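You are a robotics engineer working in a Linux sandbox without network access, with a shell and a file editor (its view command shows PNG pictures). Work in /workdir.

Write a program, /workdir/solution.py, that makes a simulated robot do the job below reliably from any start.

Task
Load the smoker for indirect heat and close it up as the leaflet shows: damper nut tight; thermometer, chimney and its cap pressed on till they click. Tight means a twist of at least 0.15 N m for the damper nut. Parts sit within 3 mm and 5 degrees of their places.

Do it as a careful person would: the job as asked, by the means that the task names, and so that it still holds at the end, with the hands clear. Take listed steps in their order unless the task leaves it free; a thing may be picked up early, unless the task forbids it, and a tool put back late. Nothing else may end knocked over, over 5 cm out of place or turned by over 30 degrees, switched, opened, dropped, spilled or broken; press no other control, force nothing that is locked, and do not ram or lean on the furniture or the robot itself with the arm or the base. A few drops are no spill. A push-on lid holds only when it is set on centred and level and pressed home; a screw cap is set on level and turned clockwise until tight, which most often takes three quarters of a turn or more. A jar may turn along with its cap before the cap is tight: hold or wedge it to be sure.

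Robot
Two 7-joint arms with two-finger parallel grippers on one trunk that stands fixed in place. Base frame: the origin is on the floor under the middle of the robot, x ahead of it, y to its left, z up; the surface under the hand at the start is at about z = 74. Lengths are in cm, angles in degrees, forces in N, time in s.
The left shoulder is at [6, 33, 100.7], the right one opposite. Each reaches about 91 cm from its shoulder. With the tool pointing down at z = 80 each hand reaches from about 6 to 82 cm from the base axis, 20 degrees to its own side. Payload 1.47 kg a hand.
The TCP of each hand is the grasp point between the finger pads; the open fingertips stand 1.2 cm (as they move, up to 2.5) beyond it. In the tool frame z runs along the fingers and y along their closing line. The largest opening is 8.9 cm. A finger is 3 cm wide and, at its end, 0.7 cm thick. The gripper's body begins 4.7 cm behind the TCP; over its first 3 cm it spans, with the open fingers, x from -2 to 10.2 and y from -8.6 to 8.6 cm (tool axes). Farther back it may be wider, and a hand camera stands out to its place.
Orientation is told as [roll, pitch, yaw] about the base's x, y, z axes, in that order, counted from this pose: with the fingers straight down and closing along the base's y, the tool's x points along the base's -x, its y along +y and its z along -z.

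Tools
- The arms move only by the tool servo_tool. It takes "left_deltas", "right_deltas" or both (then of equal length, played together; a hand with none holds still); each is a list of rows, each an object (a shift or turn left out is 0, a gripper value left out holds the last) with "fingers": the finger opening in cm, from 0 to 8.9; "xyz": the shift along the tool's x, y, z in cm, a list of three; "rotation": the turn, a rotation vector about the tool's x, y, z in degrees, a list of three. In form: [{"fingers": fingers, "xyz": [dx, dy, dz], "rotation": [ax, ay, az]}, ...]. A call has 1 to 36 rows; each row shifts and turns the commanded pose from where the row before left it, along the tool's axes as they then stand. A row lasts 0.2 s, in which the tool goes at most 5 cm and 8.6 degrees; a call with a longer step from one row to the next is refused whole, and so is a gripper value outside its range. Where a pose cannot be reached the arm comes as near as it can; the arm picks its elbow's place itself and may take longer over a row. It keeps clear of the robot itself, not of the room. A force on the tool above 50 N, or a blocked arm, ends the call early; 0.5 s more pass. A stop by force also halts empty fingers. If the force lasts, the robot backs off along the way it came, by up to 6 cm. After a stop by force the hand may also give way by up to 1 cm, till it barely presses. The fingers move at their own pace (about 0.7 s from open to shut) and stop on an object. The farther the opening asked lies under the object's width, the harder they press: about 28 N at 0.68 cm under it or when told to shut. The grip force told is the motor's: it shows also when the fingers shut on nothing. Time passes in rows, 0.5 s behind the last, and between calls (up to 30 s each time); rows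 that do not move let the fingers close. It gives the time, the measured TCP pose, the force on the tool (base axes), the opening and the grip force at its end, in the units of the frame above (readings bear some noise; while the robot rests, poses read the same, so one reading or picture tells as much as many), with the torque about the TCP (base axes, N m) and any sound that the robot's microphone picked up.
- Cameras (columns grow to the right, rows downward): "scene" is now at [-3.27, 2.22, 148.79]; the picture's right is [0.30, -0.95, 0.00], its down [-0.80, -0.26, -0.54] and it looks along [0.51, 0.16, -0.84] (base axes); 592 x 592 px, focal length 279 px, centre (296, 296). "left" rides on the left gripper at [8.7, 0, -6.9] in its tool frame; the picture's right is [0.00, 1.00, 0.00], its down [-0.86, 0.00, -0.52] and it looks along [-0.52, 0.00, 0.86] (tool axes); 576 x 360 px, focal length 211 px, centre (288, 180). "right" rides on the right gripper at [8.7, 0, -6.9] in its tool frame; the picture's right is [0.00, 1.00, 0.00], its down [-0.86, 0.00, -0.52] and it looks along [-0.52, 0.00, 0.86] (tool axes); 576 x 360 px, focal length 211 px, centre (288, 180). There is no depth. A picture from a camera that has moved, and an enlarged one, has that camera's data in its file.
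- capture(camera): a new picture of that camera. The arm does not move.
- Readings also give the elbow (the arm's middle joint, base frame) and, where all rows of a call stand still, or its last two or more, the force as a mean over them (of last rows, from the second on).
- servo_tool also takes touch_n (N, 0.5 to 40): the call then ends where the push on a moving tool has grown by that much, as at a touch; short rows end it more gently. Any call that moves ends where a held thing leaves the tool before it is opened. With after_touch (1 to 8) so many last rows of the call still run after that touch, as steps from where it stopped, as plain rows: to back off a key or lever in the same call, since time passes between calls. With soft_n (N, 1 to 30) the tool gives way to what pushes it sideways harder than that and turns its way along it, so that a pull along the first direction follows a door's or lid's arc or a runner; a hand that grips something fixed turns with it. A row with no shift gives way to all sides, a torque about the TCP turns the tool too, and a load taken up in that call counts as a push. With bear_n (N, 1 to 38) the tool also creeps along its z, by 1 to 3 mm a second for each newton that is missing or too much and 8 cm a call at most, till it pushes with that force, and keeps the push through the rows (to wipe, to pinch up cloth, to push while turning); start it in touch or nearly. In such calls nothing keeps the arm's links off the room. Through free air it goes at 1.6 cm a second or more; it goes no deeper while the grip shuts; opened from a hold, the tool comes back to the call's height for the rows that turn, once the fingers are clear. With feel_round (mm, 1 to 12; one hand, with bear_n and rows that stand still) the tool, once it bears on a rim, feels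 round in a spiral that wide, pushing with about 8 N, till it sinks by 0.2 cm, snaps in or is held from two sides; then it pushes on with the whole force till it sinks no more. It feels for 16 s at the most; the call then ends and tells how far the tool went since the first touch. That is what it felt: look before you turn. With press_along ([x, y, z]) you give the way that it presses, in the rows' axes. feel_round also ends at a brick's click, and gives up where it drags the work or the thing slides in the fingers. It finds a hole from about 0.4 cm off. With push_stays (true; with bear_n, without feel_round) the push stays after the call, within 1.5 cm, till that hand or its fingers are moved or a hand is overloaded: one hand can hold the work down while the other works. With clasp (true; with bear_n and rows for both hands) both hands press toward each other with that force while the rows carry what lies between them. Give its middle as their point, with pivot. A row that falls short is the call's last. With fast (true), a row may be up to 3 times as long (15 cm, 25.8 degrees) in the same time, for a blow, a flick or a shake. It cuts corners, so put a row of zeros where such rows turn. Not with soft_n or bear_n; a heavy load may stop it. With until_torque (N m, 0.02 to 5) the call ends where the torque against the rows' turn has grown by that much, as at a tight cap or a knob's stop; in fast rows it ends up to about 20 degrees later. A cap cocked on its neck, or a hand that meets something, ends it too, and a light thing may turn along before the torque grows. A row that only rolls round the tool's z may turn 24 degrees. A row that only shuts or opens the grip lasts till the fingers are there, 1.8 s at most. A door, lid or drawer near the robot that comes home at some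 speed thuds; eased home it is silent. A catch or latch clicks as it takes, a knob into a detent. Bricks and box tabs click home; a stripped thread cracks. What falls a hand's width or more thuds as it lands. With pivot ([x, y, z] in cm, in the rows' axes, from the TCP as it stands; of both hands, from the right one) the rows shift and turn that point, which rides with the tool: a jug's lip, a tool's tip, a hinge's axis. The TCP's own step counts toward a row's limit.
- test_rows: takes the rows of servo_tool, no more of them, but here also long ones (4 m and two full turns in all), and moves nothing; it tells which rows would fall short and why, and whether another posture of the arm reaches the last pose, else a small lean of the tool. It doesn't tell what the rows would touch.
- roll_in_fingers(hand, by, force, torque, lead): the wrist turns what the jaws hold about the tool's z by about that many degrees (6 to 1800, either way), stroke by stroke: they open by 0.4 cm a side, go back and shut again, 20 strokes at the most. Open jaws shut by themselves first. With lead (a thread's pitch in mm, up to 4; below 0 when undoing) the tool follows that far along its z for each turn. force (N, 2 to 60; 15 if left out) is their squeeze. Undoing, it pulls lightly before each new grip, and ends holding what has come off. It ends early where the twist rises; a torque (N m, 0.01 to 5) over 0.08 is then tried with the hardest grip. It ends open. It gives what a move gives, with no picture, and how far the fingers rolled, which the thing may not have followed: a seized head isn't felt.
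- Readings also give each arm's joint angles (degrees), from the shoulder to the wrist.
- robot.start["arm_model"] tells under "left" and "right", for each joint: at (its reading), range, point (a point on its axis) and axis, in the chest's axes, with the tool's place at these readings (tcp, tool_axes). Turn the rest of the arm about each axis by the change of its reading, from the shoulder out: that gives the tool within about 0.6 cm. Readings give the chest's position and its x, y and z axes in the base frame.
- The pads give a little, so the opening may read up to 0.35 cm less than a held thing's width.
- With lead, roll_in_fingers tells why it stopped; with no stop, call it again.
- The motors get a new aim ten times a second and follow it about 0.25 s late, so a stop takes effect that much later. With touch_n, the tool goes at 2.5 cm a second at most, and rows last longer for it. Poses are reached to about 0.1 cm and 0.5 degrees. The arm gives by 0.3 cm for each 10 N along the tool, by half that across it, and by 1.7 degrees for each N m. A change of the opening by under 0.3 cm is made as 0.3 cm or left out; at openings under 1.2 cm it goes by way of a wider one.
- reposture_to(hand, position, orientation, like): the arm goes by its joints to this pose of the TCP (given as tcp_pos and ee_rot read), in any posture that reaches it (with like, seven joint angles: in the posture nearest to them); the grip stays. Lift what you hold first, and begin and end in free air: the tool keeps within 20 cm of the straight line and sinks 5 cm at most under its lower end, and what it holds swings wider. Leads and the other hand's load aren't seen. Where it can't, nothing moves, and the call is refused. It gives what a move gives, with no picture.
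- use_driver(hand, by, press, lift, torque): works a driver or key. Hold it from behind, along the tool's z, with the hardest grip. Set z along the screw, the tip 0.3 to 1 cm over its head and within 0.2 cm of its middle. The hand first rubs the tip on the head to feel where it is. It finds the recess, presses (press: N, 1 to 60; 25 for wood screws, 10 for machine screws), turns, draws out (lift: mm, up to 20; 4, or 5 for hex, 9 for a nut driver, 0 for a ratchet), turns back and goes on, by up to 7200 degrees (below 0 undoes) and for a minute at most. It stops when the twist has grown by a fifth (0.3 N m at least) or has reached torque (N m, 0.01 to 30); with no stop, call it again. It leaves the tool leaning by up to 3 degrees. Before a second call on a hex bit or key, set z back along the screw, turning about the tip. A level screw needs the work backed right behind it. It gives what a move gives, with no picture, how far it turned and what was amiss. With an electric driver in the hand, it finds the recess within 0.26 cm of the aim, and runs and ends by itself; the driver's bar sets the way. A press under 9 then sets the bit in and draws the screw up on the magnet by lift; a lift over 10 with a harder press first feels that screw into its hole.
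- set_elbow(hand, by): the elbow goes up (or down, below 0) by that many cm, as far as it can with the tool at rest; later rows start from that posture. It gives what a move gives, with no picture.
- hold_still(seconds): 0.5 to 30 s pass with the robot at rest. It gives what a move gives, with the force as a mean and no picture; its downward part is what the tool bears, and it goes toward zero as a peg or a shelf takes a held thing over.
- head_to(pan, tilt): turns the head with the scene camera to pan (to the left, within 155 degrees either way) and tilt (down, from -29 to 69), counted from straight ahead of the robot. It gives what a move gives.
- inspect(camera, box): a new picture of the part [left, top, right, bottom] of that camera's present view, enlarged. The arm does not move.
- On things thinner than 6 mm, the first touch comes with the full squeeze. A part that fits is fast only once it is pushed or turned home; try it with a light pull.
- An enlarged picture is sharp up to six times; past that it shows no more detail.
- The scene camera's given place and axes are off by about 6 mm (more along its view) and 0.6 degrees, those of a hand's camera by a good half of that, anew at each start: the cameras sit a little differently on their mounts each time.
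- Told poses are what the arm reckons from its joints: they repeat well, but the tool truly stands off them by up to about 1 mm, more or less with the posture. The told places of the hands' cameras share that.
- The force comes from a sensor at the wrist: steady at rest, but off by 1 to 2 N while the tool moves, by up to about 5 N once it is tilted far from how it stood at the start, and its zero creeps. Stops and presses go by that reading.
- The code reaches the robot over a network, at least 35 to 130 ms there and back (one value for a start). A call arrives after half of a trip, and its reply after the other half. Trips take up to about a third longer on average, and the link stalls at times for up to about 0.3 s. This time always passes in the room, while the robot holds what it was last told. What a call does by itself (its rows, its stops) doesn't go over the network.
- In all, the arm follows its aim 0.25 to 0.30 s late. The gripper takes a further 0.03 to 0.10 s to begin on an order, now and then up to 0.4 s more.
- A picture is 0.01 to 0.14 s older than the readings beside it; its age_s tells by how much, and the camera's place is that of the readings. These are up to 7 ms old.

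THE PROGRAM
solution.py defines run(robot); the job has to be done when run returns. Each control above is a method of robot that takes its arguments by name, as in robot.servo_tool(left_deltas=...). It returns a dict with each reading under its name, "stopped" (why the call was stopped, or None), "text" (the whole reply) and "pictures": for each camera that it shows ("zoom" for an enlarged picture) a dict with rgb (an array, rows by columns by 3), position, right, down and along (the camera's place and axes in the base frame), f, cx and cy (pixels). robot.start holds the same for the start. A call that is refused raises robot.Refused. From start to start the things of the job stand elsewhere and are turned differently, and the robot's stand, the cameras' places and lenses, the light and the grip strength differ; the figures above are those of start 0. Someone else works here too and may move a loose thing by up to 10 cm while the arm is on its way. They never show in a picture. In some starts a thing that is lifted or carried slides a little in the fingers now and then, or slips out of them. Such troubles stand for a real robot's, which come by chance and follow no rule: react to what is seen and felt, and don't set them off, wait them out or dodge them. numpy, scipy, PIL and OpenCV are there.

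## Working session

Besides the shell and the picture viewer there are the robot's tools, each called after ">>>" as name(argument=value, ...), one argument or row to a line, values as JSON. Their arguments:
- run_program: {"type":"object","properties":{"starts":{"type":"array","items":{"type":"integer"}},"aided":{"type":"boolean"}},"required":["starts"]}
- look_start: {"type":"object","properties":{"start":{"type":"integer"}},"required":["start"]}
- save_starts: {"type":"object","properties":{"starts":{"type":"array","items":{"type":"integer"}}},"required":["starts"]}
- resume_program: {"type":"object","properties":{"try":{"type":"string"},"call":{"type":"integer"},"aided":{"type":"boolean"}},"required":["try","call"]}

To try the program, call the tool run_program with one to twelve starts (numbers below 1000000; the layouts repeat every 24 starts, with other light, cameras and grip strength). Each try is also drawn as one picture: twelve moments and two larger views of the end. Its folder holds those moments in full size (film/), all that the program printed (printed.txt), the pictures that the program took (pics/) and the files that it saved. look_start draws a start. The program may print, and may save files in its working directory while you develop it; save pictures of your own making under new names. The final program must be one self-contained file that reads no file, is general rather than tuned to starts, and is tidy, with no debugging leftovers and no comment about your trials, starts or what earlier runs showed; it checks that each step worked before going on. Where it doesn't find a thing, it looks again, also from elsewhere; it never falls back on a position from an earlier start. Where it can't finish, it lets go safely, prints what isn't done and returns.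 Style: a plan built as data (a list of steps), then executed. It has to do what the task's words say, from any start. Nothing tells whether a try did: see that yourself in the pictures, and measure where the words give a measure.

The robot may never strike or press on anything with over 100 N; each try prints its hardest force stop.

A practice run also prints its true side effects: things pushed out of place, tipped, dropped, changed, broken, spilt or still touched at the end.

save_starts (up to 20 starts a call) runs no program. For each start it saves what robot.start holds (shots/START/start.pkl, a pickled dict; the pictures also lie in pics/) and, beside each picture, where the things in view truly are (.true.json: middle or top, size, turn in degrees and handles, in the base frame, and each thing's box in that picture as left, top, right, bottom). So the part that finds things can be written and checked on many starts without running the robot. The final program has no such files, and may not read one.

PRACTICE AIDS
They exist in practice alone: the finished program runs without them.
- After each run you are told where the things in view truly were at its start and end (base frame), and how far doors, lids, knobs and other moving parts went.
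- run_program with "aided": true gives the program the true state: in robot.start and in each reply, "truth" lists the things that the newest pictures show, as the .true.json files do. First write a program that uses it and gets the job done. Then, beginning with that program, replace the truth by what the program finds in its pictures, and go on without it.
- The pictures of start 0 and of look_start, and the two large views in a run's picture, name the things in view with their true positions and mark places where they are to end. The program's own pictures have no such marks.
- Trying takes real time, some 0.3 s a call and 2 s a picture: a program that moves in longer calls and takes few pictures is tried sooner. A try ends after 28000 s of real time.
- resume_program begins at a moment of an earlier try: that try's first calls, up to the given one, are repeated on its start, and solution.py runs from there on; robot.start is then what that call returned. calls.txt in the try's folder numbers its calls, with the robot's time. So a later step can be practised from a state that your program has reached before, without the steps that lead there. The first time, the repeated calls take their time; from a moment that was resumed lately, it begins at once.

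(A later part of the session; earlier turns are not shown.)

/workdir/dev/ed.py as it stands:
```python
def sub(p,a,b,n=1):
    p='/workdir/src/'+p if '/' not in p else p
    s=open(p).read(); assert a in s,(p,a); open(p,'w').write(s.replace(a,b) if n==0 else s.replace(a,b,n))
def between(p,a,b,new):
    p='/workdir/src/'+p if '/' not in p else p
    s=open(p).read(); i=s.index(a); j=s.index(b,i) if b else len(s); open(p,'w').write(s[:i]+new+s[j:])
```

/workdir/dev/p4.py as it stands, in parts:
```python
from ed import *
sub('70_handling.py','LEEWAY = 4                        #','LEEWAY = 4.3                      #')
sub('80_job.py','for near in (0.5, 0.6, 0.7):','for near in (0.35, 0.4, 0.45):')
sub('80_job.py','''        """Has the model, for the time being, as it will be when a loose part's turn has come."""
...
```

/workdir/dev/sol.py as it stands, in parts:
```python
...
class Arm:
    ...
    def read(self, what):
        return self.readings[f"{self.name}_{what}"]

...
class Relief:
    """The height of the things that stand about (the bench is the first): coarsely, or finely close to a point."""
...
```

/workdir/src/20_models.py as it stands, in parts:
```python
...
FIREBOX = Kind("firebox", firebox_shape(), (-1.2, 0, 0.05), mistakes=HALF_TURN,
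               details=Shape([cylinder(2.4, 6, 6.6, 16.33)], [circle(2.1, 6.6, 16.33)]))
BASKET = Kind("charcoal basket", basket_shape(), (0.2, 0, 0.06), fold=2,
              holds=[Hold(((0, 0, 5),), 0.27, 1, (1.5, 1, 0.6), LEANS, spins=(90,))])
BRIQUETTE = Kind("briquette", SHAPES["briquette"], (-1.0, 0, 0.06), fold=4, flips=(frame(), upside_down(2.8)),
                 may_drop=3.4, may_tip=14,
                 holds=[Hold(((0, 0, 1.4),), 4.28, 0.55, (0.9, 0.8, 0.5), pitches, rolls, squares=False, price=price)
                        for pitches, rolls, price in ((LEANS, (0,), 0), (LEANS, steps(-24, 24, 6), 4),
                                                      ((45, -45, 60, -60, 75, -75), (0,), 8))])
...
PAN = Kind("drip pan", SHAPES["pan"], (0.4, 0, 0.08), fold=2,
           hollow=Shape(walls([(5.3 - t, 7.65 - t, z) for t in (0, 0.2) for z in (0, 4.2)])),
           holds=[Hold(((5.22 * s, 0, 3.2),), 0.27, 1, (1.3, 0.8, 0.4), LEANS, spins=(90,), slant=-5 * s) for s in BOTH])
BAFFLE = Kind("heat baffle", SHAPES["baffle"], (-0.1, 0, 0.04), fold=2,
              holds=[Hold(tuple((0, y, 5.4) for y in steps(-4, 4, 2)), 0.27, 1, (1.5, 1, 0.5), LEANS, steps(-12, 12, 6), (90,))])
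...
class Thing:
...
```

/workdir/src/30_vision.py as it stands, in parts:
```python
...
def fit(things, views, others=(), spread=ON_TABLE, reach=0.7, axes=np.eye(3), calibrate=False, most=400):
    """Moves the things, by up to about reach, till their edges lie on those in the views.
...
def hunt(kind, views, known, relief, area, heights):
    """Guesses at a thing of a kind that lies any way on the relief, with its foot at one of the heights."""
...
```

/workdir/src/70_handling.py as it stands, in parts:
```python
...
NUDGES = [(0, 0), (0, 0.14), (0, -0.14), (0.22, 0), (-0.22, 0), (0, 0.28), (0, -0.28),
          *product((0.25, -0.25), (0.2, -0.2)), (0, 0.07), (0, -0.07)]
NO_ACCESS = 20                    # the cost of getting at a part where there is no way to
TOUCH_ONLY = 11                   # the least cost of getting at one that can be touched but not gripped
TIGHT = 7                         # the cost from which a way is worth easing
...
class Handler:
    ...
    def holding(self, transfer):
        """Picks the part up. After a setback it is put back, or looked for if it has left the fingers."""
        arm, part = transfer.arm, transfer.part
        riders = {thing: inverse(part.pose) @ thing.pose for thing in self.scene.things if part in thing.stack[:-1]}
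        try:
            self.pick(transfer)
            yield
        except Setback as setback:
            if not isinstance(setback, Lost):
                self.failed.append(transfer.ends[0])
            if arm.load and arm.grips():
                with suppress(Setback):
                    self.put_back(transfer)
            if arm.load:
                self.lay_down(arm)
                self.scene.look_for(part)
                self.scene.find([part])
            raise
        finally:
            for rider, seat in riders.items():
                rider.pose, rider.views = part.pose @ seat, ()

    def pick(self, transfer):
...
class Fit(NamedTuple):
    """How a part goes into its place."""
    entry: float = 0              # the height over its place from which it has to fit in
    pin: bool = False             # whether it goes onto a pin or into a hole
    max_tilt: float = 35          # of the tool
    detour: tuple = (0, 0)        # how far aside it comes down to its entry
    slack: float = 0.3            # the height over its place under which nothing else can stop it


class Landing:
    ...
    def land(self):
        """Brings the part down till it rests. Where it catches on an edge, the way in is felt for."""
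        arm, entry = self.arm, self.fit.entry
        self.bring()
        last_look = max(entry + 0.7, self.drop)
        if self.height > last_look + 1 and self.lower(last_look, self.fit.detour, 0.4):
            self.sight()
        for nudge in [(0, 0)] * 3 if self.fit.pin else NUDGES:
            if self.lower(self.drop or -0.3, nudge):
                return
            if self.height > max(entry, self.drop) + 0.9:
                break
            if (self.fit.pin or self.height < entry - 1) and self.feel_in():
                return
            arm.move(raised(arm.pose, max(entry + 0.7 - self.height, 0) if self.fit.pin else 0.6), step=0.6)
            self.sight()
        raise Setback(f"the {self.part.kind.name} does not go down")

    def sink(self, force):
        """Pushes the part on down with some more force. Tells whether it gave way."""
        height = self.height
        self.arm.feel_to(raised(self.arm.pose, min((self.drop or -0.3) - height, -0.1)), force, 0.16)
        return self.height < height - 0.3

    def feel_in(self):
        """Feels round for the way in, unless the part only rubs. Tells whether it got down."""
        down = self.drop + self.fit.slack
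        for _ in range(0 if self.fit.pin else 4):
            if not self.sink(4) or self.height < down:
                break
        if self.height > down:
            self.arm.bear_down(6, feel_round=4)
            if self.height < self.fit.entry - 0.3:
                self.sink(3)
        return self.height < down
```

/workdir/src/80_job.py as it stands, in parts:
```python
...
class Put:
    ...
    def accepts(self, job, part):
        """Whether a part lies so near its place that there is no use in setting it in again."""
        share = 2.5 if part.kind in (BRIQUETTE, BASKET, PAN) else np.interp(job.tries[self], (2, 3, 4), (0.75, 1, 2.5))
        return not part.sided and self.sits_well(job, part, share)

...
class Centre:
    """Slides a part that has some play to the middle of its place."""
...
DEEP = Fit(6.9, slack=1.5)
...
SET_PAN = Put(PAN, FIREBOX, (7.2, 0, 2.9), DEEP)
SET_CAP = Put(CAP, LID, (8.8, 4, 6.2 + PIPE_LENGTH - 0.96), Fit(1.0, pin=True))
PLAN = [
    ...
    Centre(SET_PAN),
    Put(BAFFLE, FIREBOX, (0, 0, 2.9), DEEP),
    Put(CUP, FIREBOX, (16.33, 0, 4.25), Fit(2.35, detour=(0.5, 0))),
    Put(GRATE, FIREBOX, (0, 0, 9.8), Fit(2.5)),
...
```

```bash
cd /workdir; sed -n 1,115p src/20_models.py; grep -n "feel_to\|def bear_down\|def haul\|def rub_to\|def rise\|def align" -A22 src/40_arm.py | sed -n 1,170p
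```

```text
# ------------------------------------------------------------------------------------------ models

DOWN = np.diag([-1.0, 1, -1, 1])     # the tool with its fingers down, closing along y


class Hold(NamedTuple):
    """A family of grips on a part: the pads close on one of the points, along its y unless spun."""
    points: tuple                 # best first
    width: float
    squeeze: float                # the opening asked lies this far under the width
    depths: tuple                 # how far the fingertips pass the point, best first
    pitches: tuple = (0,)         # turns of the tool about the closing line
    rolls: tuple = (0,)           # turns of the tool about its x
    spins: tuple = (0,)           # turns of the grip about the part's z
    slant: float = 0.0            # how the faces that are gripped lean about the tool's x
    sides: tuple = (0,)           # how far beside the middle of the pads the point lies
    squares: bool = True          # whether the pads undo a roll by turning the part to face them
    price: float = 0.0            # how much worse it is than the part's best hold


@dataclass(eq=False)
class Kind:
    name: str
    shape: Shape
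    tone: tuple = (0, 0, 0)       # log brightness, log red/green and log blue/green against the bench
    fold: int = 1                 # how often it looks the same in one turn about z; 0 if it is round
    flips: tuple = (np.eye(4),)   # other turns that leave it looking the same
    rests: tuple = (np.eye(4),)   # how it may lie on a level surface, upright first
    mistakes: tuple = (np.eye(4),)    # poses that a first search may take for its own
    details: Shape = None         # the features that tell those apart
    hollow: Shape = None          # what stands in the gripper's way, where that is less than the shape
    holds: tuple = ()
    may_drop: float = 0.0         # how far over its place it may be let go if the fingers find no room
    may_tip: float = 0.0          # and by what angle off level
    straddle: float = 0.0         # the opening of the fingertips that touch its top

    @cached_property
    def symmetries(self):
        turns = self.fold or 24
        return np.array([flip @ frame(yaw=360 * k / turns) for flip in self.flips for k in range(turns)])

    @cached_property
    def falls(self):
        """How it may lie on uneven ground or after a fall, but for its yaw."""
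        tilts = np.arange(22.5, 91 if len(self.flips) > 1 else 181, 22.5) if self.small else (12, 25, 40)
        spins = range(0, 360 // self.fold, 45) if self.fold else (0,)
        return [*self.rests[1:], lying(self.shape, 0), *(lying(self.shape, tilt, spin) for tilt, spin in product(tilts, spins))]

    @property
    def small(self):
        return self.shape.radius < 4


def lying(shape, tilt, spin=0):
    """The pose of a shape that is spun and tilted and rests on z = 0, with its middle over the origin."""
    pose = turn(y=tilt) @ frame(yaw=spin) @ frame(*-shape.middle)
    return raised(pose, -apply(pose, shape.corners)[:, 2].min())


def upside_down(height):
    return frame(z=height) @ turn(y=180)


def vent_holes(x, z):
    return [circle(0.52, z, x + dx, dy, 16) for dx, dy in ((1.6, 0), (-1.6, 0), (0, 1.6), (0, -1.6))]


def firebox_shape():
    lip = walls([(13.5 + out, 9 + out, z)
                 for out, z in ((0.55, 11.3), (0.55, 12.28), (0.35, 12.28), (0.13, 11.75), (0.13, 11.3))])
    body = walls([(13.5 - t, 9 - t, z) for t in (0, 0.3) for z in (2.6, 11.47)])
    rails = [block(-11, 11, 8.1 * s, 8.7 * s, 9.4, 9.77) for s in BOTH]
    guide = (0.2, 2.9), (0.62, 2.9), (0.62, 9.3), (0.42, 9.3), (0.2, 8.6)
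    guides = [np.array([[x * t, y * s, z] for y in (7.4, 8.7) for x, z in guide]) for s in BOTH for t in BOTH]
    floor, ring = block(-13.2, 13.2, -8.7, 8.7, 2.6, 2.9), cylinder(2.4, 6, 6.6, 16.33)
    return Shape(lip + body + rails + guides + [floor, ring], [circle(2.1, 6.6, 16.33)], spacing=0.4)


def lid_shape():
    body = np.vstack([oblong(13.5, 9, 0), oblong(13.5, 9, 1.2), oblong(12.37, 7.85, 6.17)])
    stud, socket = cylinder(0.25, 6.17, 8.3, -7.5, 0, 16), cylinder(0.86, 6.17, 8.17, 6.6, -4.2)
    collar, handle = cylinder(1.55, 6.17, 7.55, 8.8, 4), block(-0.87, 0.87, -4.92, 4.92, 8.8, 10.3)
    marks = vent_holes(-7.5, 6.17) + [circle(0.25, 8.17, 6.6, -4.2, 12), circle(1.3, 7.55, 8.8, 4)]
    return Shape([body, stud, socket, collar, handle], marks)


def basket_shape():
    rim = walls([(5.4 - t, 7.75 - t, z) for t in (0, 0.3) for z in (0, 2.12)])
    dividers = [block(-5.1, 5.1, y - 0.12, y + 0.12, 0, 1.5) for y in (2.48, -2.48)]
    floor, tab = block(-5.3, 5.3, -7.6, 7.6, 0, 0.4), block(-0.12, 0.12, -1.6, 1.6, 1, 5.92)
    return Shape(rim + dividers + [block(-0.12, 0.12, -7.45, 7.45, 0, 1.5), floor, tab])


def grate_shape():
    bars = [rod((1.42 * k, -8.3, 0.29), (1.42 * k, 8.3, 0.29), 0.12) for k in range(-9, 10)]
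    sides = [rod((-13, 8.36 * s, 0.28), (13, 8.36 * s, 0.28), 0.16) for s in BOTH]
    posts = [rod((0, 3.03 * s, 0.3), (0, 3.03 * s, 3), 0.2) for s in BOTH]
    return Shape(bars + sides + posts + [rod((0, -2.4, 3.52), (0, 2.4, 3.52), 0.2)], spacing=0.8)


def cap_shape():
    hat = np.vstack([cylinder(2.4, 1.95, 2.76), circle(0.48, 3.6)])
    return Shape([cylinder(1.55, 0, 0.96), cylinder(1.96, 0.96, 1.17), cylinder(1.24, 1.17, 1.95), hat])


def steps(first, last, step):
    return tuple(sorted(np.arange(first, last + step / 2, step), key=abs))


PIPE_LENGTH = 5.3
SHAPES = {
    "board": Shape([block(-12.2, 12.2, -2.75, 2.75, 0, 0.8), cylinder(0.9, 0.8, 3, 3),
                    *(cylinder(0.24, 0.8, 1.8, x, sides=12) for x in (-2.9, -9.25))]),
    "briquette": Shape([lump(2.12, 2.12, 1.4, 0.69, 0.47)]),
    "meat": Shape([lump(2.85, 6, 2, 0.58, 0.63)]),
95:    def align(self, pose, within=0.07):
96-        """Moves a short way, as exactly as the arm can."""
97-        for _ in range(3):
98-            distance, angle = gap(self.pose, pose)
99-            if angle > 0.6:
100-                self.move(pose, step=1.5)
101-            elif distance > within:
102-                self.move(frame(*(pose - self.pose)[:3, 3]) @ self.pose, step=1.5)
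103-
104:    def feel_to(self, pose, force, step=0.4):
105-        """Moves toward a pose and tells whether it met something. A long way is aimed anew near its end."""
106-        distance = gap(self.pose, pose)[0]
107-        stops = [between(pose, self.pose, 1.5 / distance), pose] if distance > 3.2 else [pose]
108-        return any(self.servo(rows_through(self.pose, pace(self.pose, [stop], step, 2)), touch_n=force)["stopped"]
109-                   for stop in stops)
110-
111-    def blocked_from(self, pose):
112-        """Feels its way to a pose and tells whether it stayed short of it."""
113:        self.feel_to(pose, 4)
114-        return gap(self.pose, pose)[0] > 0.3
115-
116:    def bear_down(self, force, rows=(), seconds=1.0, **options):
117-        """Presses straight down, through the rows and for some seconds more."""
118-        self.servo([*rows, *[{}] * round(seconds / 0.2)], bear_n=force, press_along=(-self.pose[2, :3]).tolist(), **options)
119-
120:    def rub_to(self, pose, force):
121-        """Bears down with a force and slides, at the height it is at, to a pose that lies close by."""
122-        self.bear_down(force, seconds=0.6)
123-        level = raised(pose, self.pose[2, 3] - pose[2, 3])
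124-        self.bear_down(force, rows_through(self.pose, pace(self.pose, [level], 0.1, 1.5)), 0.2)
125-        short = frame(*(pose - self.pose)[:2, 3])
126-        if length(short[:2, 3]) > 0.12:
127-            self.bear_down(force, rows_through(self.pose, pace(self.pose, [short @ self.pose], 0.1, 1.5)), 0.2)
128-
129:    def haul(self, motion):
130-        """Drags what is gripped through a level motion, and returns the motion that it has made.
131-
132-        Under the load the arm's aim runs ahead of the tool, so it is taken back at the end.
133-        """
134-        start = aim = self.pose
135-        for _ in range(2):
136-            onward = slide(self.pose, motion @ start, (0, 0, 0)) @ aim
137-            if gap(aim, onward)[0] > 0.1:
138-                if self.servo(rows_through(aim, pace(aim, [onward], 0.3, 1)) + [{}])["stopped"]:
139-                    return slide(start, self.pose, (0, 0, 0))
140-                aim = onward
141-        made = slide(start, self.pose, (0, 0, 0))
142-        if gap(aim, made @ start)[0] > 0.2:
143-            self.servo(rows_through(aim, pace(aim, [made @ start], 0.5, 2)) + [{}])
144-        return made
145-
146:    def rise(self, by):
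147-        """Goes straight up from a press, after which the arm's aim still lies deeper than the tool."""
148-        height = self.pose[2, 3] + by
149-        for _ in range(4):
150-            if self.pose[2, 3] < height - 0.4:
151-                self.servo(rows_through(self.pose, pace(self.pose, [raised(self.pose, by)], 0.7, 8)) + [{}])
152-
153-    def set_fingers(self, opening):
154-        self.servo([{"fingers": float(np.clip(opening, 0, 8.9))}, {}])
155-
156-    @property
157-    def flipped(self):
158-        """Whether a long reach has taken the wrist over its dead point, beyond which it has little room."""
159-        roll, bend = self.read("joint angles")[4:6]
160-        return abs(roll) > 90 and bend < -15
161-
162-    @property
163-    def awkward(self):
164-        return self.flipped or self.read("elbow")[2] < 118 or np.abs(self.read("joint angles")[:3]).max() > 100
165-
166-    def ease_to(self, pose):
167-        """Goes by the joints to a pose, and to an easy posture there. This takes much free air."""
168-        angles = Rotation.from_matrix((pose @ DOWN)[:3, :3]).as_euler("xyz", degrees=True)
```

```bash
cd /workdir; for d in runs/03[0-7]_start* runs/02[5-9]_start*; do [ -f $d/log.txt ] || continue; python - $d <<'PY'
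import sys,re
L=open(sys.argv[1]+'/log.txt').read().split('== step')
for b in L:
    if b.startswith(' ') and 'put the heat baffle' in b.split('\n')[0]:
        t=re.findall(r"c\d+ \d+s (\w) \d+ \{'touch_n': [34]\} p\[([\d.,-]+)\] r\[[^,]*,[^,]*,([^\]]*)\] F(\S+) .* w0\.\d+ g2.*TOUCH",b)
        off=re.findall(r'baffle is ([\d.]+) (?:cm|mm) and ([\d.]+)',b); tr=re.findall(r'TRUE offset heat baffle (.*)',b)
        print(sys.argv[1][5:],[ (x[0],x[2]) for x in t[:1]],[x[1].split(',')[2] for x in t],'FEEL' if 'feel_round' in b else '',off,tr[-1:])
PY
done | cut -c1-220
```

```text
033_start14 [('l', '-179.1')] ['83.84']  [('0.03', '0.1')] ['[ 0.04 -0.06 -0.  ] yaw 0 tilt 0']
033_start16 [('l', '-175.9')] ['83.81']  [('0.06', '0.0')] ['[-0.06  0.07 -0.  ] yaw 0 tilt 0']
033_start17 [('l', '-178.7')] ['83.79']  [('0.06', '0.2')] ['[-0.06 -0.06 -0.  ] yaw 0 tilt 0']
033_start19 [('r', '-96.7')] ['88.98', '83.71'] FEEL [('0.66', '4.7')] ['[ 0.7  0.2 -0. ] yaw 5 tilt 0']
033_start19 [('r', '83.3')] ['86.81', '83.85'] FEEL [('0.66', '1.2')] ['[ 0.15  0.64 -0.  ] yaw 2 tilt 0']
033_start19 [] []  [] []
033_start19 [] []  [('0.12', '0.3')] ['[-0.09  0.15 -0.  ] yaw 0 tilt 0']
035_start1 [('l', '178.8')] ['83.8']  [('0.04', '0.1')] ['[-0.16  0.06 -0.  ] yaw 0 tilt 0']
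035_start14 [('l', '-179.4')] ['83.84']  [('0.09', '0.2')] ['[-0.06  0.14 -0.  ] yaw 0 tilt 0']
035_start18 [('r', '-179.9')] ['84.47']  [('0.12', '0.0')] ['[-0.06  0.   -0.  ] yaw 0 tilt 0']
035_start2 [('l', '177.8')] ['90.61', '83.71']  [('0.16', '0.2')] ['[-0.06 -0.03 -0.  ] yaw 1 tilt 0']
035_start21 [('r', '-179.9')] ['86.35', '85.47', '85.18']  [('0.04', '0.1')] ['[-0.06 -0.1  -0.  ] yaw 0 tilt 0']
035_start22 [('r', '-178.9')] ['83.82']  [('0.08', '0.1')] ['[-0.06  0.04 -0.  ] yaw 0 tilt 0']
037_start100 [('r', '-91.5')] ['90.71', '90.64', '89.13', '88.45', '86.86', '86.63', '83.74'] FEEL [('0.71', '2.6')] []
037_start100 [] []  [] []
037_start100 [] []  [] []
037_start100 [] []  [] []
037_start100 [] []  [] []
037_start100 [] []  [] []
037_start112 [('l', '-179.0')] ['90.59', '90.57', '83.9']  [('0.09', '0.2')] []
037_start115 [('r', '-95.2')] ['90.73', '90.72', '90.74', '89.58', '88.85', '88.5', '88.48', '83.85'] FEEL [('0.79', '0.7')] []
037_start115 [] []  [] []
037_start115 [] []  [] []
037_start115 [] []  [] []
037_start115 [] []  [] []
037_start115 [] []  [] []
037_start121 [('l', '179.1')] ['83.87']  [('0.06', '0.1')] []
027_start24 [('r', '0.3')] ['83.71']  [('0.05', '0.2')] ['[-0.06  0.   -0.  ] yaw 0 tilt 0']
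027_start35 [('r', '-180.0')] ['90.62', '90.69', '83.84']  [('0.07', '0.1')] ['[-0.16  0.   -0.  ] yaw 0 tilt 0']
027_start36 [('l', '179.7')] ['83.9']  [('0.04', '0.1')] ['[ 0.04 -0.14 -0.  ] yaw 1 tilt 0']
027_start37 [('r', '-177.7')] ['83.85']  [('0.05', '0.1')] ['[-0.06  0.08 -0.  ] yaw 0 tilt 0']
028_start15 [('r', '180.0')] ['83.98']  [('0.03', '0.1')] ['[-0.06  0.   -0.  ] yaw 0 tilt 0']
028_start16 [('l', '-175.6')] ['83.85']  [('0.03', '0.3')] ['[-0.06  0.07 -0.  ] yaw 0 tilt 0']
```

```bash
cd /workdir; grep -n "refit.*\(basket\|pan\|firebox\)\|== step\|degrees off" runs/037_start100/log.txt | awk '/== step 21/{f=1} f' | cut -c1-150 | head -90; grep "c103[5-9] \|c1034 " runs/037_start100/log.txt | cut -c1-170;  grep "c61[1-6] " runs/037_start115/log.txt | cut -c1-170
```

```text
597:== step 21 push the firebox back call 668 t 976.6 real 913
611:  refit v204,205 firebox s0.65 n2 at[53.74 12.09 81.44] yaw -1.3 tilt 0.0 d[-0.01  0.06  0.  ]
612:== step 22 centre the charcoal basket call 685 t 1015.7 real 948
615:  refit v206,207 charcoal basket s0.68 n2 at[44.07 12.19 79.86] yaw -1.4 tilt 0.0 d[-0.11  0.04 -0.  ]
628:  refit v208,209 charcoal basket s0.66 n2 at[43.96 12.27 79.86] yaw -1.1 tilt 0.0 d[-0.26 -0.06 -0.  ]
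639:  refit v210,211 charcoal basket s0.63 n2 at[44.1  12.31 79.86] yaw -1.2 tilt 0.0 d[-0.04  0.03  0.  ]
640:== step 23 put the hickory stick in its place call 723 t 1067.5 real 994
665:  refit v218,219,220,221,222 charcoal basket s0.69 n5 at[44.06 12.28 79.86] yaw -1.1 tilt 0.0 d[-0.04 -0.03  0.  ]
668:The hickory stick is 0.26 cm and 0.8 degrees off its place.
670:== step 23 put the hickory stick in its place call 757 t 1105.8 real 1037
673:  refit v223,224 charcoal basket s0.70 n6 at[44.05 12.29 79.86] yaw -1.1 tilt 0.0 d[-0.    0.01  0.  ]
700:  refit v232,233,234,235,236 charcoal basket s0.69 n5 at[44.09 12.27 79.86] yaw -1.1 tilt 0.0 d[ 0.03 -0.02  0.  ]
703:The hickory stick is 0.25 cm and 3.1 degrees off its place.
705:== step 23 put the hickory stick in its place call 801 t 1154.1 real 1085
717:  refit v252,238,244,251 firebox s0.63 n6 at[53.76 12.09 81.44] yaw -1.3 tilt 0.0 d[ 0.01 -0.01  0.  ]
721:  refit v242,241,237,238 drip pan s0.76 n6 at[ 28.06 -32.54  76.08] yaw -0.4 tilt 0.0 d[-0.02  0.01 -0.  ]
749:  refit v253,254 charcoal basket s0.67 n6 at[44.09 12.27 79.86] yaw -1.0 tilt 0.0 d[-0.01  0.01  0.  ]
754:  refit v255,256,257,258,259 charcoal basket s0.67 n5 at[44.04 12.28 79.86] yaw -1.2 tilt 0.0 d[-0.05  0.01  0.  ]
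757:The hickory stick is 0.23 cm and 2.8 degrees off its place.
758:== step 24 put the hickory stick in its place call 854 t 1219.6 real 1153
782:  refit v266,267,268,269,270 charcoal basket s0.65 n5 at[44.07 12.45 79.86] yaw -1.1 tilt 0.0 d[0.03 0.17 0.  ]
785:The hickory stick is 0.23 cm and 0.6 degrees off its place.
787:== step 24 put the hickory stick in its place call 887 t 1259.3 real 1193
790:  refit v271,272 charcoal basket s0.69 n6 at[44.07 12.33 79.86] yaw -1.1 tilt 0.0 d[-0.   -0.12  0.  ]
815:The hickory stick is 0.13 cm and 0.2 degrees off its place.
816:== step 25 put the drip pan in its place call 924 t 1300.2 real 1242
820:  refit v282,283 drip pan s0.76 n6 at[ 28.04 -32.54  76.08] yaw -0.4 tilt 0.0 d[-0.    0.02 -0.  ]
823:  refit v284 drip pan s0.93 n6 at[ 28.05 -32.35  76.08] yaw -0.3 tilt 0.0 d[0.01 0.18 0.  ]
827:  refit v285 drip pan s0.89 n6 at[ 28.07 -32.36  76.09] yaw -0.3 tilt 0.0 d[ 0.02 -0.01  0.  ]
844:  refit v290 drip pan s0.87 n1 at[58.6  11.73 78.99] yaw -1.2 tilt 0.0 d[-0.09 -0.22 -0.  ]
847:  refit v290,291,292 drip pan s0.79 n3 at[58.52 11.74 78.99] yaw -1.2 tilt 0.0 d[-0.07  0.01  0.  ]
848:  refit v290,291,292 drip pan s0.88 n6 at[58.52 11.74 78.99] yaw -1.2 tilt 0.0 d[0. 0. 0.]
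849:The drip pan is 0.25 cm and 0.1 degrees off its place.
850:== step 26 centre the drip pan call 966 t 1368.0 real 1310
861:  refit v293,294 drip pan s0.81 n2 at[58.47 12.14 78.99] yaw -1.2 tilt 0.0 d[-0.1   0.17 -0.  ]
873:  refit v295,296 drip pan s0.80 n2 at[58.39 11.96 78.99] yaw -1.2 tilt 0.0 d[-0.23  0.02  0.  ]
874:== step 27 put the heat baffle in its place call 997 t 1417.0 real 1359
919:The heat baffle is 0.71 cm and 2.6 degrees off its place.
921:== step 27 put the heat baffle in its place call 1050 t 1504.8 real 1501
925:  refit v310,311 firebox s0.57 n6 at[53.74 12.09 81.44] yaw -1.3 tilt 0.0 d[-0.01  0.01  0.  ]
948:  refit v319,318,320 firebox s0.67 n6 at[53.74 12.11 81.44] yaw -1.4 tilt 0.0 d[-0.    0.02  0.  ]
966:== step 27 put the heat baffle in its place call 1111 t 1609.5 real 1601
978:  refit v342,328,341,327 firebox s0.61 n6 at[53.7  12.13 81.44] yaw -1.5 tilt 0.0 d[-0.04  0.02  0.  ]
1013:  refit v347,348 firebox s0.62 n6 at[53.7  12.16 81.44] yaw -1.5 tilt 0.0 d[0.01 0.01 0.  ]
1025:  refit v356,350,364,355 firebox s0.59 n6 at[53.64 12.17 81.44] yaw -1.6 tilt 0.0 d[-0.06  0.01  0.  ]
1060:  refit v370,369,371 firebox s0.64 n6 at[53.65 12.16 81.44] yaw -1.6 tilt 0.0 d[ 0. -0.  0.]
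1097:  refit v382,383,384 firebox s0.63 n6 at[53.62 12.13 81.44] yaw -1.5 tilt 0.0 d[-0.03 -0.03  0.  ]
1115:== step 27 put the heat baffle in its place call 1291 t 1920.8 real 1902
1118:  refit v391,392 firebox s0.59 n6 at[53.62 12.14 81.44] yaw -1.5 tilt 0.0 d[0.   0.01 0.  ]
1137:  refit v397,399,398 firebox s0.57 n6 at[53.61 12.13 81.44] yaw -1.5 tilt 0.0 d[-0.01 -0.    0.  ]
1148:== step 27 put the heat baffle in its place call 1327 t 1975.7 real 1942
1151:  refit v400,401 firebox s0.59 n6 at[53.64 12.13 81.44] yaw -1.5 tilt 0.0 d[ 0.03 -0.    0.  ]
1157:== step 27 put the heat baffle in its place call 1339 t 1992.3 real 1957
1169:  refit v419,405,418,404 firebox s0.61 n6 at[53.64 12.13 81.44] yaw -1.5 tilt 0.0 d[ 0. -0.  0.]
1195:  refit v420,421 firebox s0.63 n6 at[53.65 12.12 81.44] yaw -1.5 tilt 0.0 d[-0. -0.  0.]
   c1034 1461s r 2  p[51.37,11.97,91.28] r[0.4,-0.2,-91.0] F[0.9,-1.2,-1.7] T[0.18,0.15,0.03] w0.28 g25.6 J[19,42,40,74,-27,73,-30] e120  
   c1035 1465s r 36 {'touch_n': 3} p[51.46,11.97,89.13] r[0.4,-0.4,-91.3] F[2.0,-1.4,-1.9] T[0.19,0.11,0.04] w0.28 g25.2 J[19,44,39,76,-28,70,-29] e119 row 15 (right hand
   c1036 1467s r 26 {'touch_n': 4} p[51.48,11.88,88.45] r[0.2,0.0,-91.3] F[2.2,-1.4,-2.1] T[0.19,0.1,0.02] w0.28 g25.3 J[18,44,39,77,-28,69,-29] e119 row 6 (right hand): 
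   c1037 1470s r 22 {'touch_n': 4} p[51.51,11.89,86.86] r[0.0,-0.2,-91.3] F[2.7,-1.6,-2.2] T[0.24,0.05,0.12] w0.28 g25.2 J[19,45,38,77,-28,67,-29] e119 row 11 (right hand
   c1038 1471s r 12 {'touch_n': 4} p[51.5,11.9,86.63] r[0.1,-0.1,-91.3] F[3.8,-1.3,-2.3] T[0.24,0.07,0.04] w0.28 g25.0 J[19,45,38,78,-28,67,-29] e119 row 4 (right hand): 
   c1039 1492s r 5 {'bear_n': 6,'feel_round': 4} p[51.23,11.49,83.74] r[-0.3,0.1,-89.2] F[-0.2,2.1,3.2] T[0.38,0.08,0.69] w0.32 g25.5 J[19,46,37,81,-28,63,-31] e118  ['th
   c611 846s r 2  p[57.56,1.44,91.24] r[0.0,-0.3,-95.2] F[0.6,-0.1,-2.1] T[-0.01,0.11,0.0] w0.28 g25.7 J[-2,44,53,80,-36,74,-31] e120  
   c612 849s r 36 {'touch_n': 3} p[57.48,1.42,89.58] r[-0.3,0.0,-95.5] F[-0.3,-0.1,-2.2] T[-0.03,0.13,-0.02] w0.28 g25.3 J[-2,45,53,82,-36,72,-31] e119 row 13 (right hand
   c613 851s r 29 {'touch_n': 4} p[57.47,1.42,88.85] r[0.0,0.1,-95.5] F[-0.9,-0.4,-1.9] T[-0.01,0.18,-0.01] w0.28 g25.3 J[-2,45,52,83,-36,70,-30] e119 row 7 (right hand):
   c614 853s r 25 {'touch_n': 4} p[57.5,1.42,88.5] r[-0.3,0.1,-95.5] F[-0.7,-0.4,-2.1] T[-0.01,0.12,-0.01] w0.28 g25.8 J[-2,45,52,83,-36,70,-31] e119 row 5 (right hand): 
   c615 854s r 23 {'touch_n': 4} p[57.46,1.42,88.48] r[0.1,0.2,-95.5] F[-0.9,-0.2,-2.0] T[-0.04,0.15,-0.01] w0.28 g25.6 J[-3,45,52,83,-36,70,-30] e119 row 2 (right hand):
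   c616 875s r 5 {'bear_n': 6,'feel_round': 4} p[57.1,0.65,83.84] r[0.7,0.7,-94.8] F[7.3,1.0,4.2] T[0.11,0.0,0.38] w0.31 g25.5 J[-3,46,49,90,-38,62,-30] e119  ['the right
```

```bash
cd /workdir; grep -n "^    def \|^def \|^class " src/60_scene.py; awk '/    def refit/{f=1} f' src/60_scene.py
```

```text
13:class Scene:
16:    def __init__(self, robot, kinds):
24:    def clicks(self):
28:    def things(self):
32:    def standing(self):
35:    def besides(self, thing):
38:    def covered(self, thing):
43:    def relief(self, without=None):
46:    def relocate(self, thing, pose):
54:    def supposing(self, thing, pose):
65:    def go(self, arm, pose, opening=None, then=()):
74:    def make_way(self, arm):
80:    def parked(self, arm):
83:    def park(self, arm):
92:    def withdraw(self, arm):
102:    def hover_over(self, arm, pose, height, opening=None):
110:    def survey(self):
134:    def overhead(self, arm, spots):
145:    def look_round(self, point, radius, count, wider=()):
170:    def shows(self, views, thing):
175:    def refit(self, thing, views, spread=ON_TABLE, reach=0.7, gain=0.0):
195:    def take_stock(self, views, area, floors=()):
211:    def floors_near(self, point, within):
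216:    def look_closely(self, thing):
228:    def examine(self, thing):
237:    def look_for(self, thing):
248:    def track_down(self, thing, views, area, heights):
263:    def find(self, candidates):
    def refit(self, thing, views, spread=ON_TABLE, reach=0.7, gain=0.0):
        """Improves a thing's pose by new views. Tells whether they show it within about reach of where it was.

        Its earlier views go on counting unless the new ones clearly show it elsewhere.
        It stays as it is unless its support grows by the gain.
        """
        others, trial = self.besides(thing), Thing(thing.kind, thing.pose)
        before = support_of(trial, visible_edges(trial, views, others))
        fit([trial], views, others, spread, reach)
        thing.support = trial.support
        if trial.support < SEEN:
            return False
        if thing.views and (trial.support < before + CLEARLY or length(trial.middle - thing.middle) < 0.3):
            views, trial.pose = best_views([*thing.views, *views], thing.middle, 6), thing.pose
            fit([trial], views, others, spread, 0.3)
        thing.views = views
        if not gain or thing.support > before + gain:
            self.relocate(thing, trial.pose)
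        return True

    def take_stock(self, views, area, floors=()):
        """Forgets loose things that the views no longer show, and searches them for the missing ones."""
        for thing in self.standing[1:]:
            near = best_views(views, thing.middle, 4)
            if not thing.base and sum(self.shows([view], thing) for view in near) >= 2:
                thing.found = self.refit(thing, near)
        for kinds, least in product(SEARCH_ORDER, (0.55, 0.43, 0.33)):
            missing = [thing for thing in self.inventory if not thing.found and thing.kind in kinds]
            if missing:
                boards = [(t, TABLE + FLOORS[BOARD]) for t in self.things if t.kind is BOARD and BRIQUETTE in kinds]
                for find in search([thing.kind for thing in missing], views, self.things, area,
                                   [(self.bench, TABLE), *boards, *floors], least):
                    thing = next(thing for thing in missing if thing.kind is find.kind and not thing.found)
                    self.relocate(thing, find.pose)
                    thing.found, thing.support, thing.views = True, find.support, best_views(views, find.middle, 5)

    def floors_near(self, point, within):
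        """The level surfaces near a point, as (the thing each belongs to, height)."""
        return [(thing, thing.pose[2, 3] + FLOORS[thing.kind]) for thing in self.standing
                if thing.kind in FLOORS and length((thing.middle - point)[:2]) < thing.kind.shape.radius + within]

    def look_closely(self, thing):
        """Finds out from close by, and from several sides, just how a thing lies."""
        small = thing.kind.small
        views = self.look_round(thing.middle, thing.kind.shape.radius + 3 * small, 2 + small)
        if small:
            heights = [TABLE] + [height for _, height in self.floors_near(thing.middle, 2)]
            pose_freely(thing, views, self.besides(thing), heights)
            thing.views = views
        else:
            level = min(tilt_of(thing.pose @ flip) for flip in thing.kind.flips) < 0.1
            self.refit(thing, views, ON_TABLE if level else ANY_WAY)

    def examine(self, thing):
        """Takes a close look at a thing, and searches for it if it is not there."""
        middle = thing.middle
        self.look_closely(thing)
        if thing.support < (SEEN if thing.base else SURE):
            self.look_for(thing.stack[0])
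            if thing not in self.things or length(thing.middle - middle) > 1:
                raise Setback(f"the {thing.kind.name} is not where it was")

    def look_for(self, thing):
        """Searches round the place where a thing went missing."""
        if thing.found:
            thing.found, thing.base, thing.lost_at = False, None, thing.middle
        near, radius, relief = thing.lost_at, 13 + thing.kind.shape.radius, self.relief()
        spot = np.array([*near[:2] + next(self.asides) / 2, max(TABLE + 3, relief.top(near, 2) - 9)])
        views, area = self.look_round(spot, radius, 3), near[:2] + np.outer((-1, 1), (radius + 8,) * 2)
        self.take_stock(views, area, [floor for floor in self.floors_near(near, 12) if floor[0].kind is not BOARD])
        if not thing.found or thing.support < SURE + 0.1 * thing.kind.small:
            self.track_down(thing, views, area, np.arange(TABLE, relief.top(near, 8) + 0.5))

    def track_down(self, thing, views, area, heights):
        """Takes a close look at the likeliest places of a thing that is missing or in doubt, and keeps the best."""
        known = [other for other in self.standing if thing not in other.stack]
        guesses = [replace(thing)] * thing.found + hunt(thing.kind, views, known, Relief(known), area, heights)
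        tried, best = [], replace(thing, support=LIKELY, found=False)
        for guess in sorted(guesses, key=lambda guess: -guess.support):
            if best.support < SURE and len(tried) < 3 and all(length(guess.middle - middle) > 2 for middle in tried):
                tried.append(guess.middle)
                self.relocate(thing, guess.pose)
                thing.found, thing.views = True, ()
                self.look_closely(thing)
                best = replace(thing) if thing.support > best.support else best
        self.relocate(thing, best.pose)
        thing.found, thing.support, thing.views = best.found, best.support, best.views

    def find(self, candidates):
        """Those of the things whose place is known. If there are none, they are searched for far and near."""
        def found():
            return [thing for thing in candidates if thing in self.things]

        if not found():
            self.survey()
        if not found() and candidates[0].stack[0].lost_at is not None:
            self.look_for(candidates[0].stack[0])
        if not found():
            raise Setback(f"the {candidates[0].kind.name} is nowhere to be seen")
        return found()
```

```bash
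cd /workdir; grep -n "^class Thing" -B2 -A40 src/*.py | cut -d- -f3- | head -70; grep -n "^SEEN\|^SURE\|^LIKELY\|SEEN, \|^ON_TABLE\|^ANY_WAY" src/*.py; grep -n "^def fit" -A48 src/30_vision.py; sed -n 170,174p src/60_scene.py
```

```text
@dataclass(eq=False)
src/20_models.py:190:class Thing:
    kind: Kind
    pose: np.ndarray
    support: float = 0.0          # how well its edges showed when it was last fitted
    base: "Thing" = None          # what it has been put in or on
    found: bool = True
    lost_at: np.ndarray = None    # where it was last missed
    fast: bool = False            # whether it has clicked into place
    sided: bool = False           # whether its like ends have been told apart
    views: tuple = ()             # the best views of it since it last moved
    trace: tuple = None           # its edges as the camera of the hand that holds it has seen them

    @property
    def middle(self):
        return apply(self.pose, self.kind.shape.middle)

    @property
    def stack(self):
        """What it rests on, from the bottom up, and itself."""
        return [*(self.base.stack if self.base else []), self]


def nearest_turn(kind, pose, like):
    """Of the poses in which a part looks the same as in the given one, the nearest to another."""
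    if kind.fold:
        turns = pose @ kind.symmetries
    else:
        turns = np.array([pose @ flip @ frame(yaw=yaw_of(inverse(pose @ flip) @ like)) for flip in kind.flips])
    return turns[np.argmax(np.einsum("nij,ij->n", turns[:, :3, :3], like[:3, :3]))]


# The gripper, in the tool frame.

def fingertip(opening):
    """How far the fingertips stand beyond the TCP."""
    return np.sqrt(5.5 ** 2 - (opening / 2 - 0.86) ** 2) - 2.96


def finger_solids(opening):
    tip, half = fingertip(opening), opening / 2
    swing = np.arcsin((half - 0.9) / 5.5) + np.radians(23)
src/30_vision.py:204:ON_TABLE = (2, 2, 0.001, 0.01, 0.01, 20)
src/30_vision.py:205:ANY_WAY = (1, 1, 1, 15, 15, 20)
src/60_scene.py:3:SEEN = 0.3                        # the least support of a thing that is where it is taken to be
src/60_scene.py:4:LIKELY = 0.4                      # the least support that bears out a guess
src/60_scene.py:5:SURE = 0.5                        # the support that leaves no doubt about its pose
221:def fit(things, views, others=(), spread=ON_TABLE, reach=0.7, axes=np.eye(3), calibrate=False, most=400):
222-    """Moves the things, by up to about reach, till their edges lie on those in the views.
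223-
224-    spread tells how far each may be off, along and about the given axes. With calibrate the
225-    cameras' offsets are improved too.
226-    """
227-    cameras = list(dict.fromkeys(view.camera for view in views)) if calibrate else []
228-    prior = block_diag(*[np.diag(np.power(spread, -2.0))] * len(things), *(camera.certainty for camera in cameras))
229-    moved = np.zeros((len(things) + len(cameras), 6))
230-    for i, thing in enumerate(things):
231-        edges = visible_edges(thing, views, others, min(most, 120))
232-        if edges and not calibrate:
233-            scope = np.minimum(1.5 * np.array(spread), np.repeat([reach, np.degrees(reach / thing.kind.shape.radius)], 3))
234-            moved[i] = vote([scan[1:] for scan in scans_of(thing, edges, 1.5 * reach, axes)], spread, scope, (reach / 5, 0))
235-            nudge(thing, moved[i], axes)
236-    edges = [visible_edges(thing, views, others, most) for thing in things]
237-    for reach in (0.4, 0.3, 0.2, 0.12, 0.08) if calibrate else (0.2, 0.12, 0.08):
238-        terms = []
239-        for i, thing in enumerate(things):
240-            for view, scan, span, own in scans_of(thing, edges[i], reach, axes):
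241-                miss, strength = scan.nearest()
242-                rows = np.zeros((len(miss), *moved.shape))
243-                rows[:, i] = own
244-                if calibrate:
245-                    points = apply(thing.pose, edges[i][view][0])
246-                    rows[:, len(things) + cameras.index(view.camera)] = view.mount_rows(points, scan.sight)
247-                terms.append((rows.reshape(len(miss), -1), miss, strength * span / scan.blur ** 2 / np.sqrt(1 + span.sum() / 10),
248-                              np.full(len(miss), max(0.35 * reach, 1.3 * scan.blur))))
249-        if not terms:
250-            break
251-        step, normal = solve(*map(np.concatenate, zip(*terms)), prior, moved.ravel())
252-        moved += step.reshape(-1, 6)
253-        for thing, motion in zip(things, step.reshape(-1, 6)):
254-            nudge(thing, motion, axes)
255-        for camera, motion in zip(cameras, step.reshape(-1, 6)[len(things):]):
256-            camera.offset = camera.offset + motion
257-    for thing, seen in zip(things, edges):
258-        thing.support = support_of(thing, seen)
259-    for k, camera in enumerate(cameras, len(things)):
260-        own = slice(6 * k, 6 * k + 6)
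261-        camera.certainty = inverse(inverse(normal)[own, own] + np.diag(np.repeat([0.01, 0.03], 3) ** 2))
262-
263-
264-def support_of(thing, edges):
265-    """The share of the thing's visible edges that the views bear out. A glimpse of it counts for little."""
266-    found = seen = most = 0.0
267-    for _, scan, span, _ in scans_of(thing, edges, 0.15, np.eye(3)):
268-        miss, strength = scan.nearest()
269-        found += np.sum(span * strength * np.exp(-0.5 * (miss / (1.5 * scan.blur)) ** 2)) / scan.blur
    def shows(self, views, thing):
        """Whether the views take in enough of a thing's place to tell if it is there."""
        spans = [span.sum() for _, _, span in visible_edges(thing, views, self.things).values()]
        return max(spans, default=0) > 2.5 * thing.kind.shape.radius
```

```bash
cd /workdir/dev; cat > p1.py <<'EOF'
from ed import *
sub('20_models.py','''    lost_at: np.ndarray = None    # where it was last missed
''','''    lost_at: np.ndarray = None    # where it was last missed
    haunts: tuple = ()            # the poses between which it was last to be carried
''')
sub('60_scene.py','''        guesses = [replace(thing)] * thing.found + hunt(thing.kind, views, known, Relief(known), area, heights)
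''','''        guesses = [Thing(thing.kind, pose) for pose in thing.haunts if not thing.kind.small]
        fit(guesses, views, known)
        guesses += [replace(thing)] * thing.found + hunt(thing.kind, views, known, Relief(known), area, heights)
''')
sub('70_handling.py','''        try:
            self.pick(transfer)
''','''        part.haunts = transfer.origin, transfer.goal
        try:
            self.pick(transfer)
''')
sub('70_handling.py','''          *product((0.25, -0.25), (0.2, -0.2)), (0, 0.07), (0, -0.07)]
''','''          *product((0.25, -0.25), (0.2, -0.2)), (0, 0.07), (0, -0.07)]
ALONG_SLOT = [(0, y) for y in (0, -0.1, 0.1, -0.2, 0.2)]
''')
sub('70_handling.py','''    slack: float = 0.3            # the height over its place under which nothing else can stop it
''','''    slack: float = 0.3            # the height over its place under which nothing else can stop it
    slot: bool = False            # whether it rubs down a slot, out of which it must not be moved sideways
''')
sub('70_handling.py','''if self.fit.pin else NUDGES:''','''if self.fit.pin else ALONG_SLOT * self.fit.slot + NUDGES:''')
sub('70_handling.py','''            if not self.sink(4) or self.height < down:
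                break
        if self.height > down:
''','''            if not self.sink(12 if self.fit.slot else 4) or self.height < down:
                break
        if self.height > down and not self.fit.slot:
''')
sub('80_job.py','''2.5 if part.kind in (BRIQUETTE, BASKET, PAN) else np.interp''','''3 if part.kind in (BRIQUETTE, BASKET, PAN, BAFFLE) else np.interp''')
sub('80_job.py','''SET_CAP = Put(''','''SET_BAFFLE = Put(BAFFLE, FIREBOX, (0, 0, 2.9), DEEP._replace(slot=True))
SET_CAP = Put(''')
sub('80_job.py','''    Put(BAFFLE, FIREBOX, (0, 0, 2.9), DEEP),
''','''    SET_BAFFLE,
    Centre(SET_BAFFLE),
''')
EOF
python p1.py; python build.py; cat off.py | head -40; sed -n 269,280p ../src/30_vision.py
```

```text
2748 lines
"""offline helpers"""
import sys,pickle,json,time,glob
sys.path.insert(0,'/workdir/dev')
from sol import *
from geo import sheet
import smalltruth
np.set_printoptions(precision=2,suppress=True,linewidth=160)
def tool_of(t,e):
    T=frame(*t); T[:3,:3]=Rotation.from_euler('xyz',e,degrees=True).as_matrix()@np.diag([-1.,1,-1]); return T
ST={}
def load(f,cams,hand=None):
    d=pickle.load(open(f,'rb'))
    for h,(t,e,w) in d['tcp'].items():
        if np.linalg.norm(np.array(t)-d['position'])<12:
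            import os
            st=os.path.dirname(f)+'/start.pkl'
            if not os.path.exists(st): st='/workdir/shots/0/start.pkl'
            if st not in ST: ST[st]=pickle.load(open(st,'rb'))
            S=ST[st]; cams[h].shift=S['pictures'][h]['position']-(tool_of(S[h+'_tcp_pos'],S[h+'_ee_rot'])@CAMERA_MOUNT)[:3,3]
            v=View(d,cams[h],w); v.hand=h; v.opening=w; v.rgb=d['rgb']; v.name=f; return v
NAMES={'smoker firebox':FIREBOX,'charcoal basket':BASKET,'charcoal briquette':BRIQUETTE,'hickory stick':STICK,'heat baffle':BAFFLE,'drip pan':PAN,'cooking grate':GRATE,'peppered brisket piece':MEAT,'smoker lid':LID,'vent damper':DAMPER,'grease cup':CUP,'damper nut':NUT,'lid thermometer':THERMOMETER,'chimney pipe':PIPE,'chimney cap':CAP,'fittings board':BOARD}
def truth(s):
    out=[]
    for t in json.load(open(f'/workdir/runs/007_start{s}/truth.json')):
        k=NAMES.get(t['name'])
        if k and k not in(CUP,NUT,THERMOMETER,PIPE,CAP): out.append((k,np.array(t['centre']),t['yaw']))
    for k,t in zip((CUP,NUT,THERMOMETER,PIPE,CAP),smalltruth.S[s]): out.append((k,np.array(t[:3]),t[3]))
    return out
def overlay(v,things,gamma=.7,scale=1,others=None,crop=None,col=(0,255,0)):
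    rgb=np.clip((v.image/16)**2,0,255)
    im=cv2.resize((255*(rgb/255.)**gamma).astype(np.uint8),None,fx=scale,fy=scale,interpolation=cv2.INTER_CUBIC); allp=[]
    for t in things:
        e=visible_edges(t,[v],things if others is None else others,2000).get(v)
        if e is None: continue
        uv=(v.project(apply(t.pose,e[0]))[0]+.5)*scale-.5; allp.append(uv)
        for u in uv: cv2.circle(im,tuple(np.round(u*16).astype(int)),8,col,-1,cv2.LINE_AA,4)
    c,_=cv2.findContours(cv2.resize(v.blind,None,fx=scale,fy=scale,interpolation=cv2.INTER_NEAREST),cv2.RETR_LIST,cv2.CHAIN_APPROX_SIMPLE); cv2.drawContours(im,c,-1,(0,160,255),1)
    if crop and allp:
        uv=np.vstack(allp); a=np.maximum(uv.min(0)-crop,0).astype(int); b=(uv.max(0)+crop).astype(int); im=im[a[1]:b[1],a[0]:b[0]]
    return im
        found += np.sum(span * strength * np.exp(-0.5 * (miss / (1.5 * scan.blur)) ** 2)) / scan.blur
        seen += span.sum() / scan.blur
        most = max(most, span.sum())
    return found / (seen + 1e-9) * min(1.0, most / (2.5 * thing.kind.shape.radius))


def trace_of(thing, view, others):
    """The thing's edges as a view shows them: each model point is moved onto the edge next to it."""
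    edges = visible_edges(Thing(thing.kind, thing.pose), [view], others)
    for _, scan, span, _ in scans_of(thing, edges, 0.2, np.eye(3)):
        (points, along, _), (miss, strength) = edges[view], scan.nearest()
        return points - miss[:, None] * scan.sight @ thing.pose[:3, :3], along, span * strength
```

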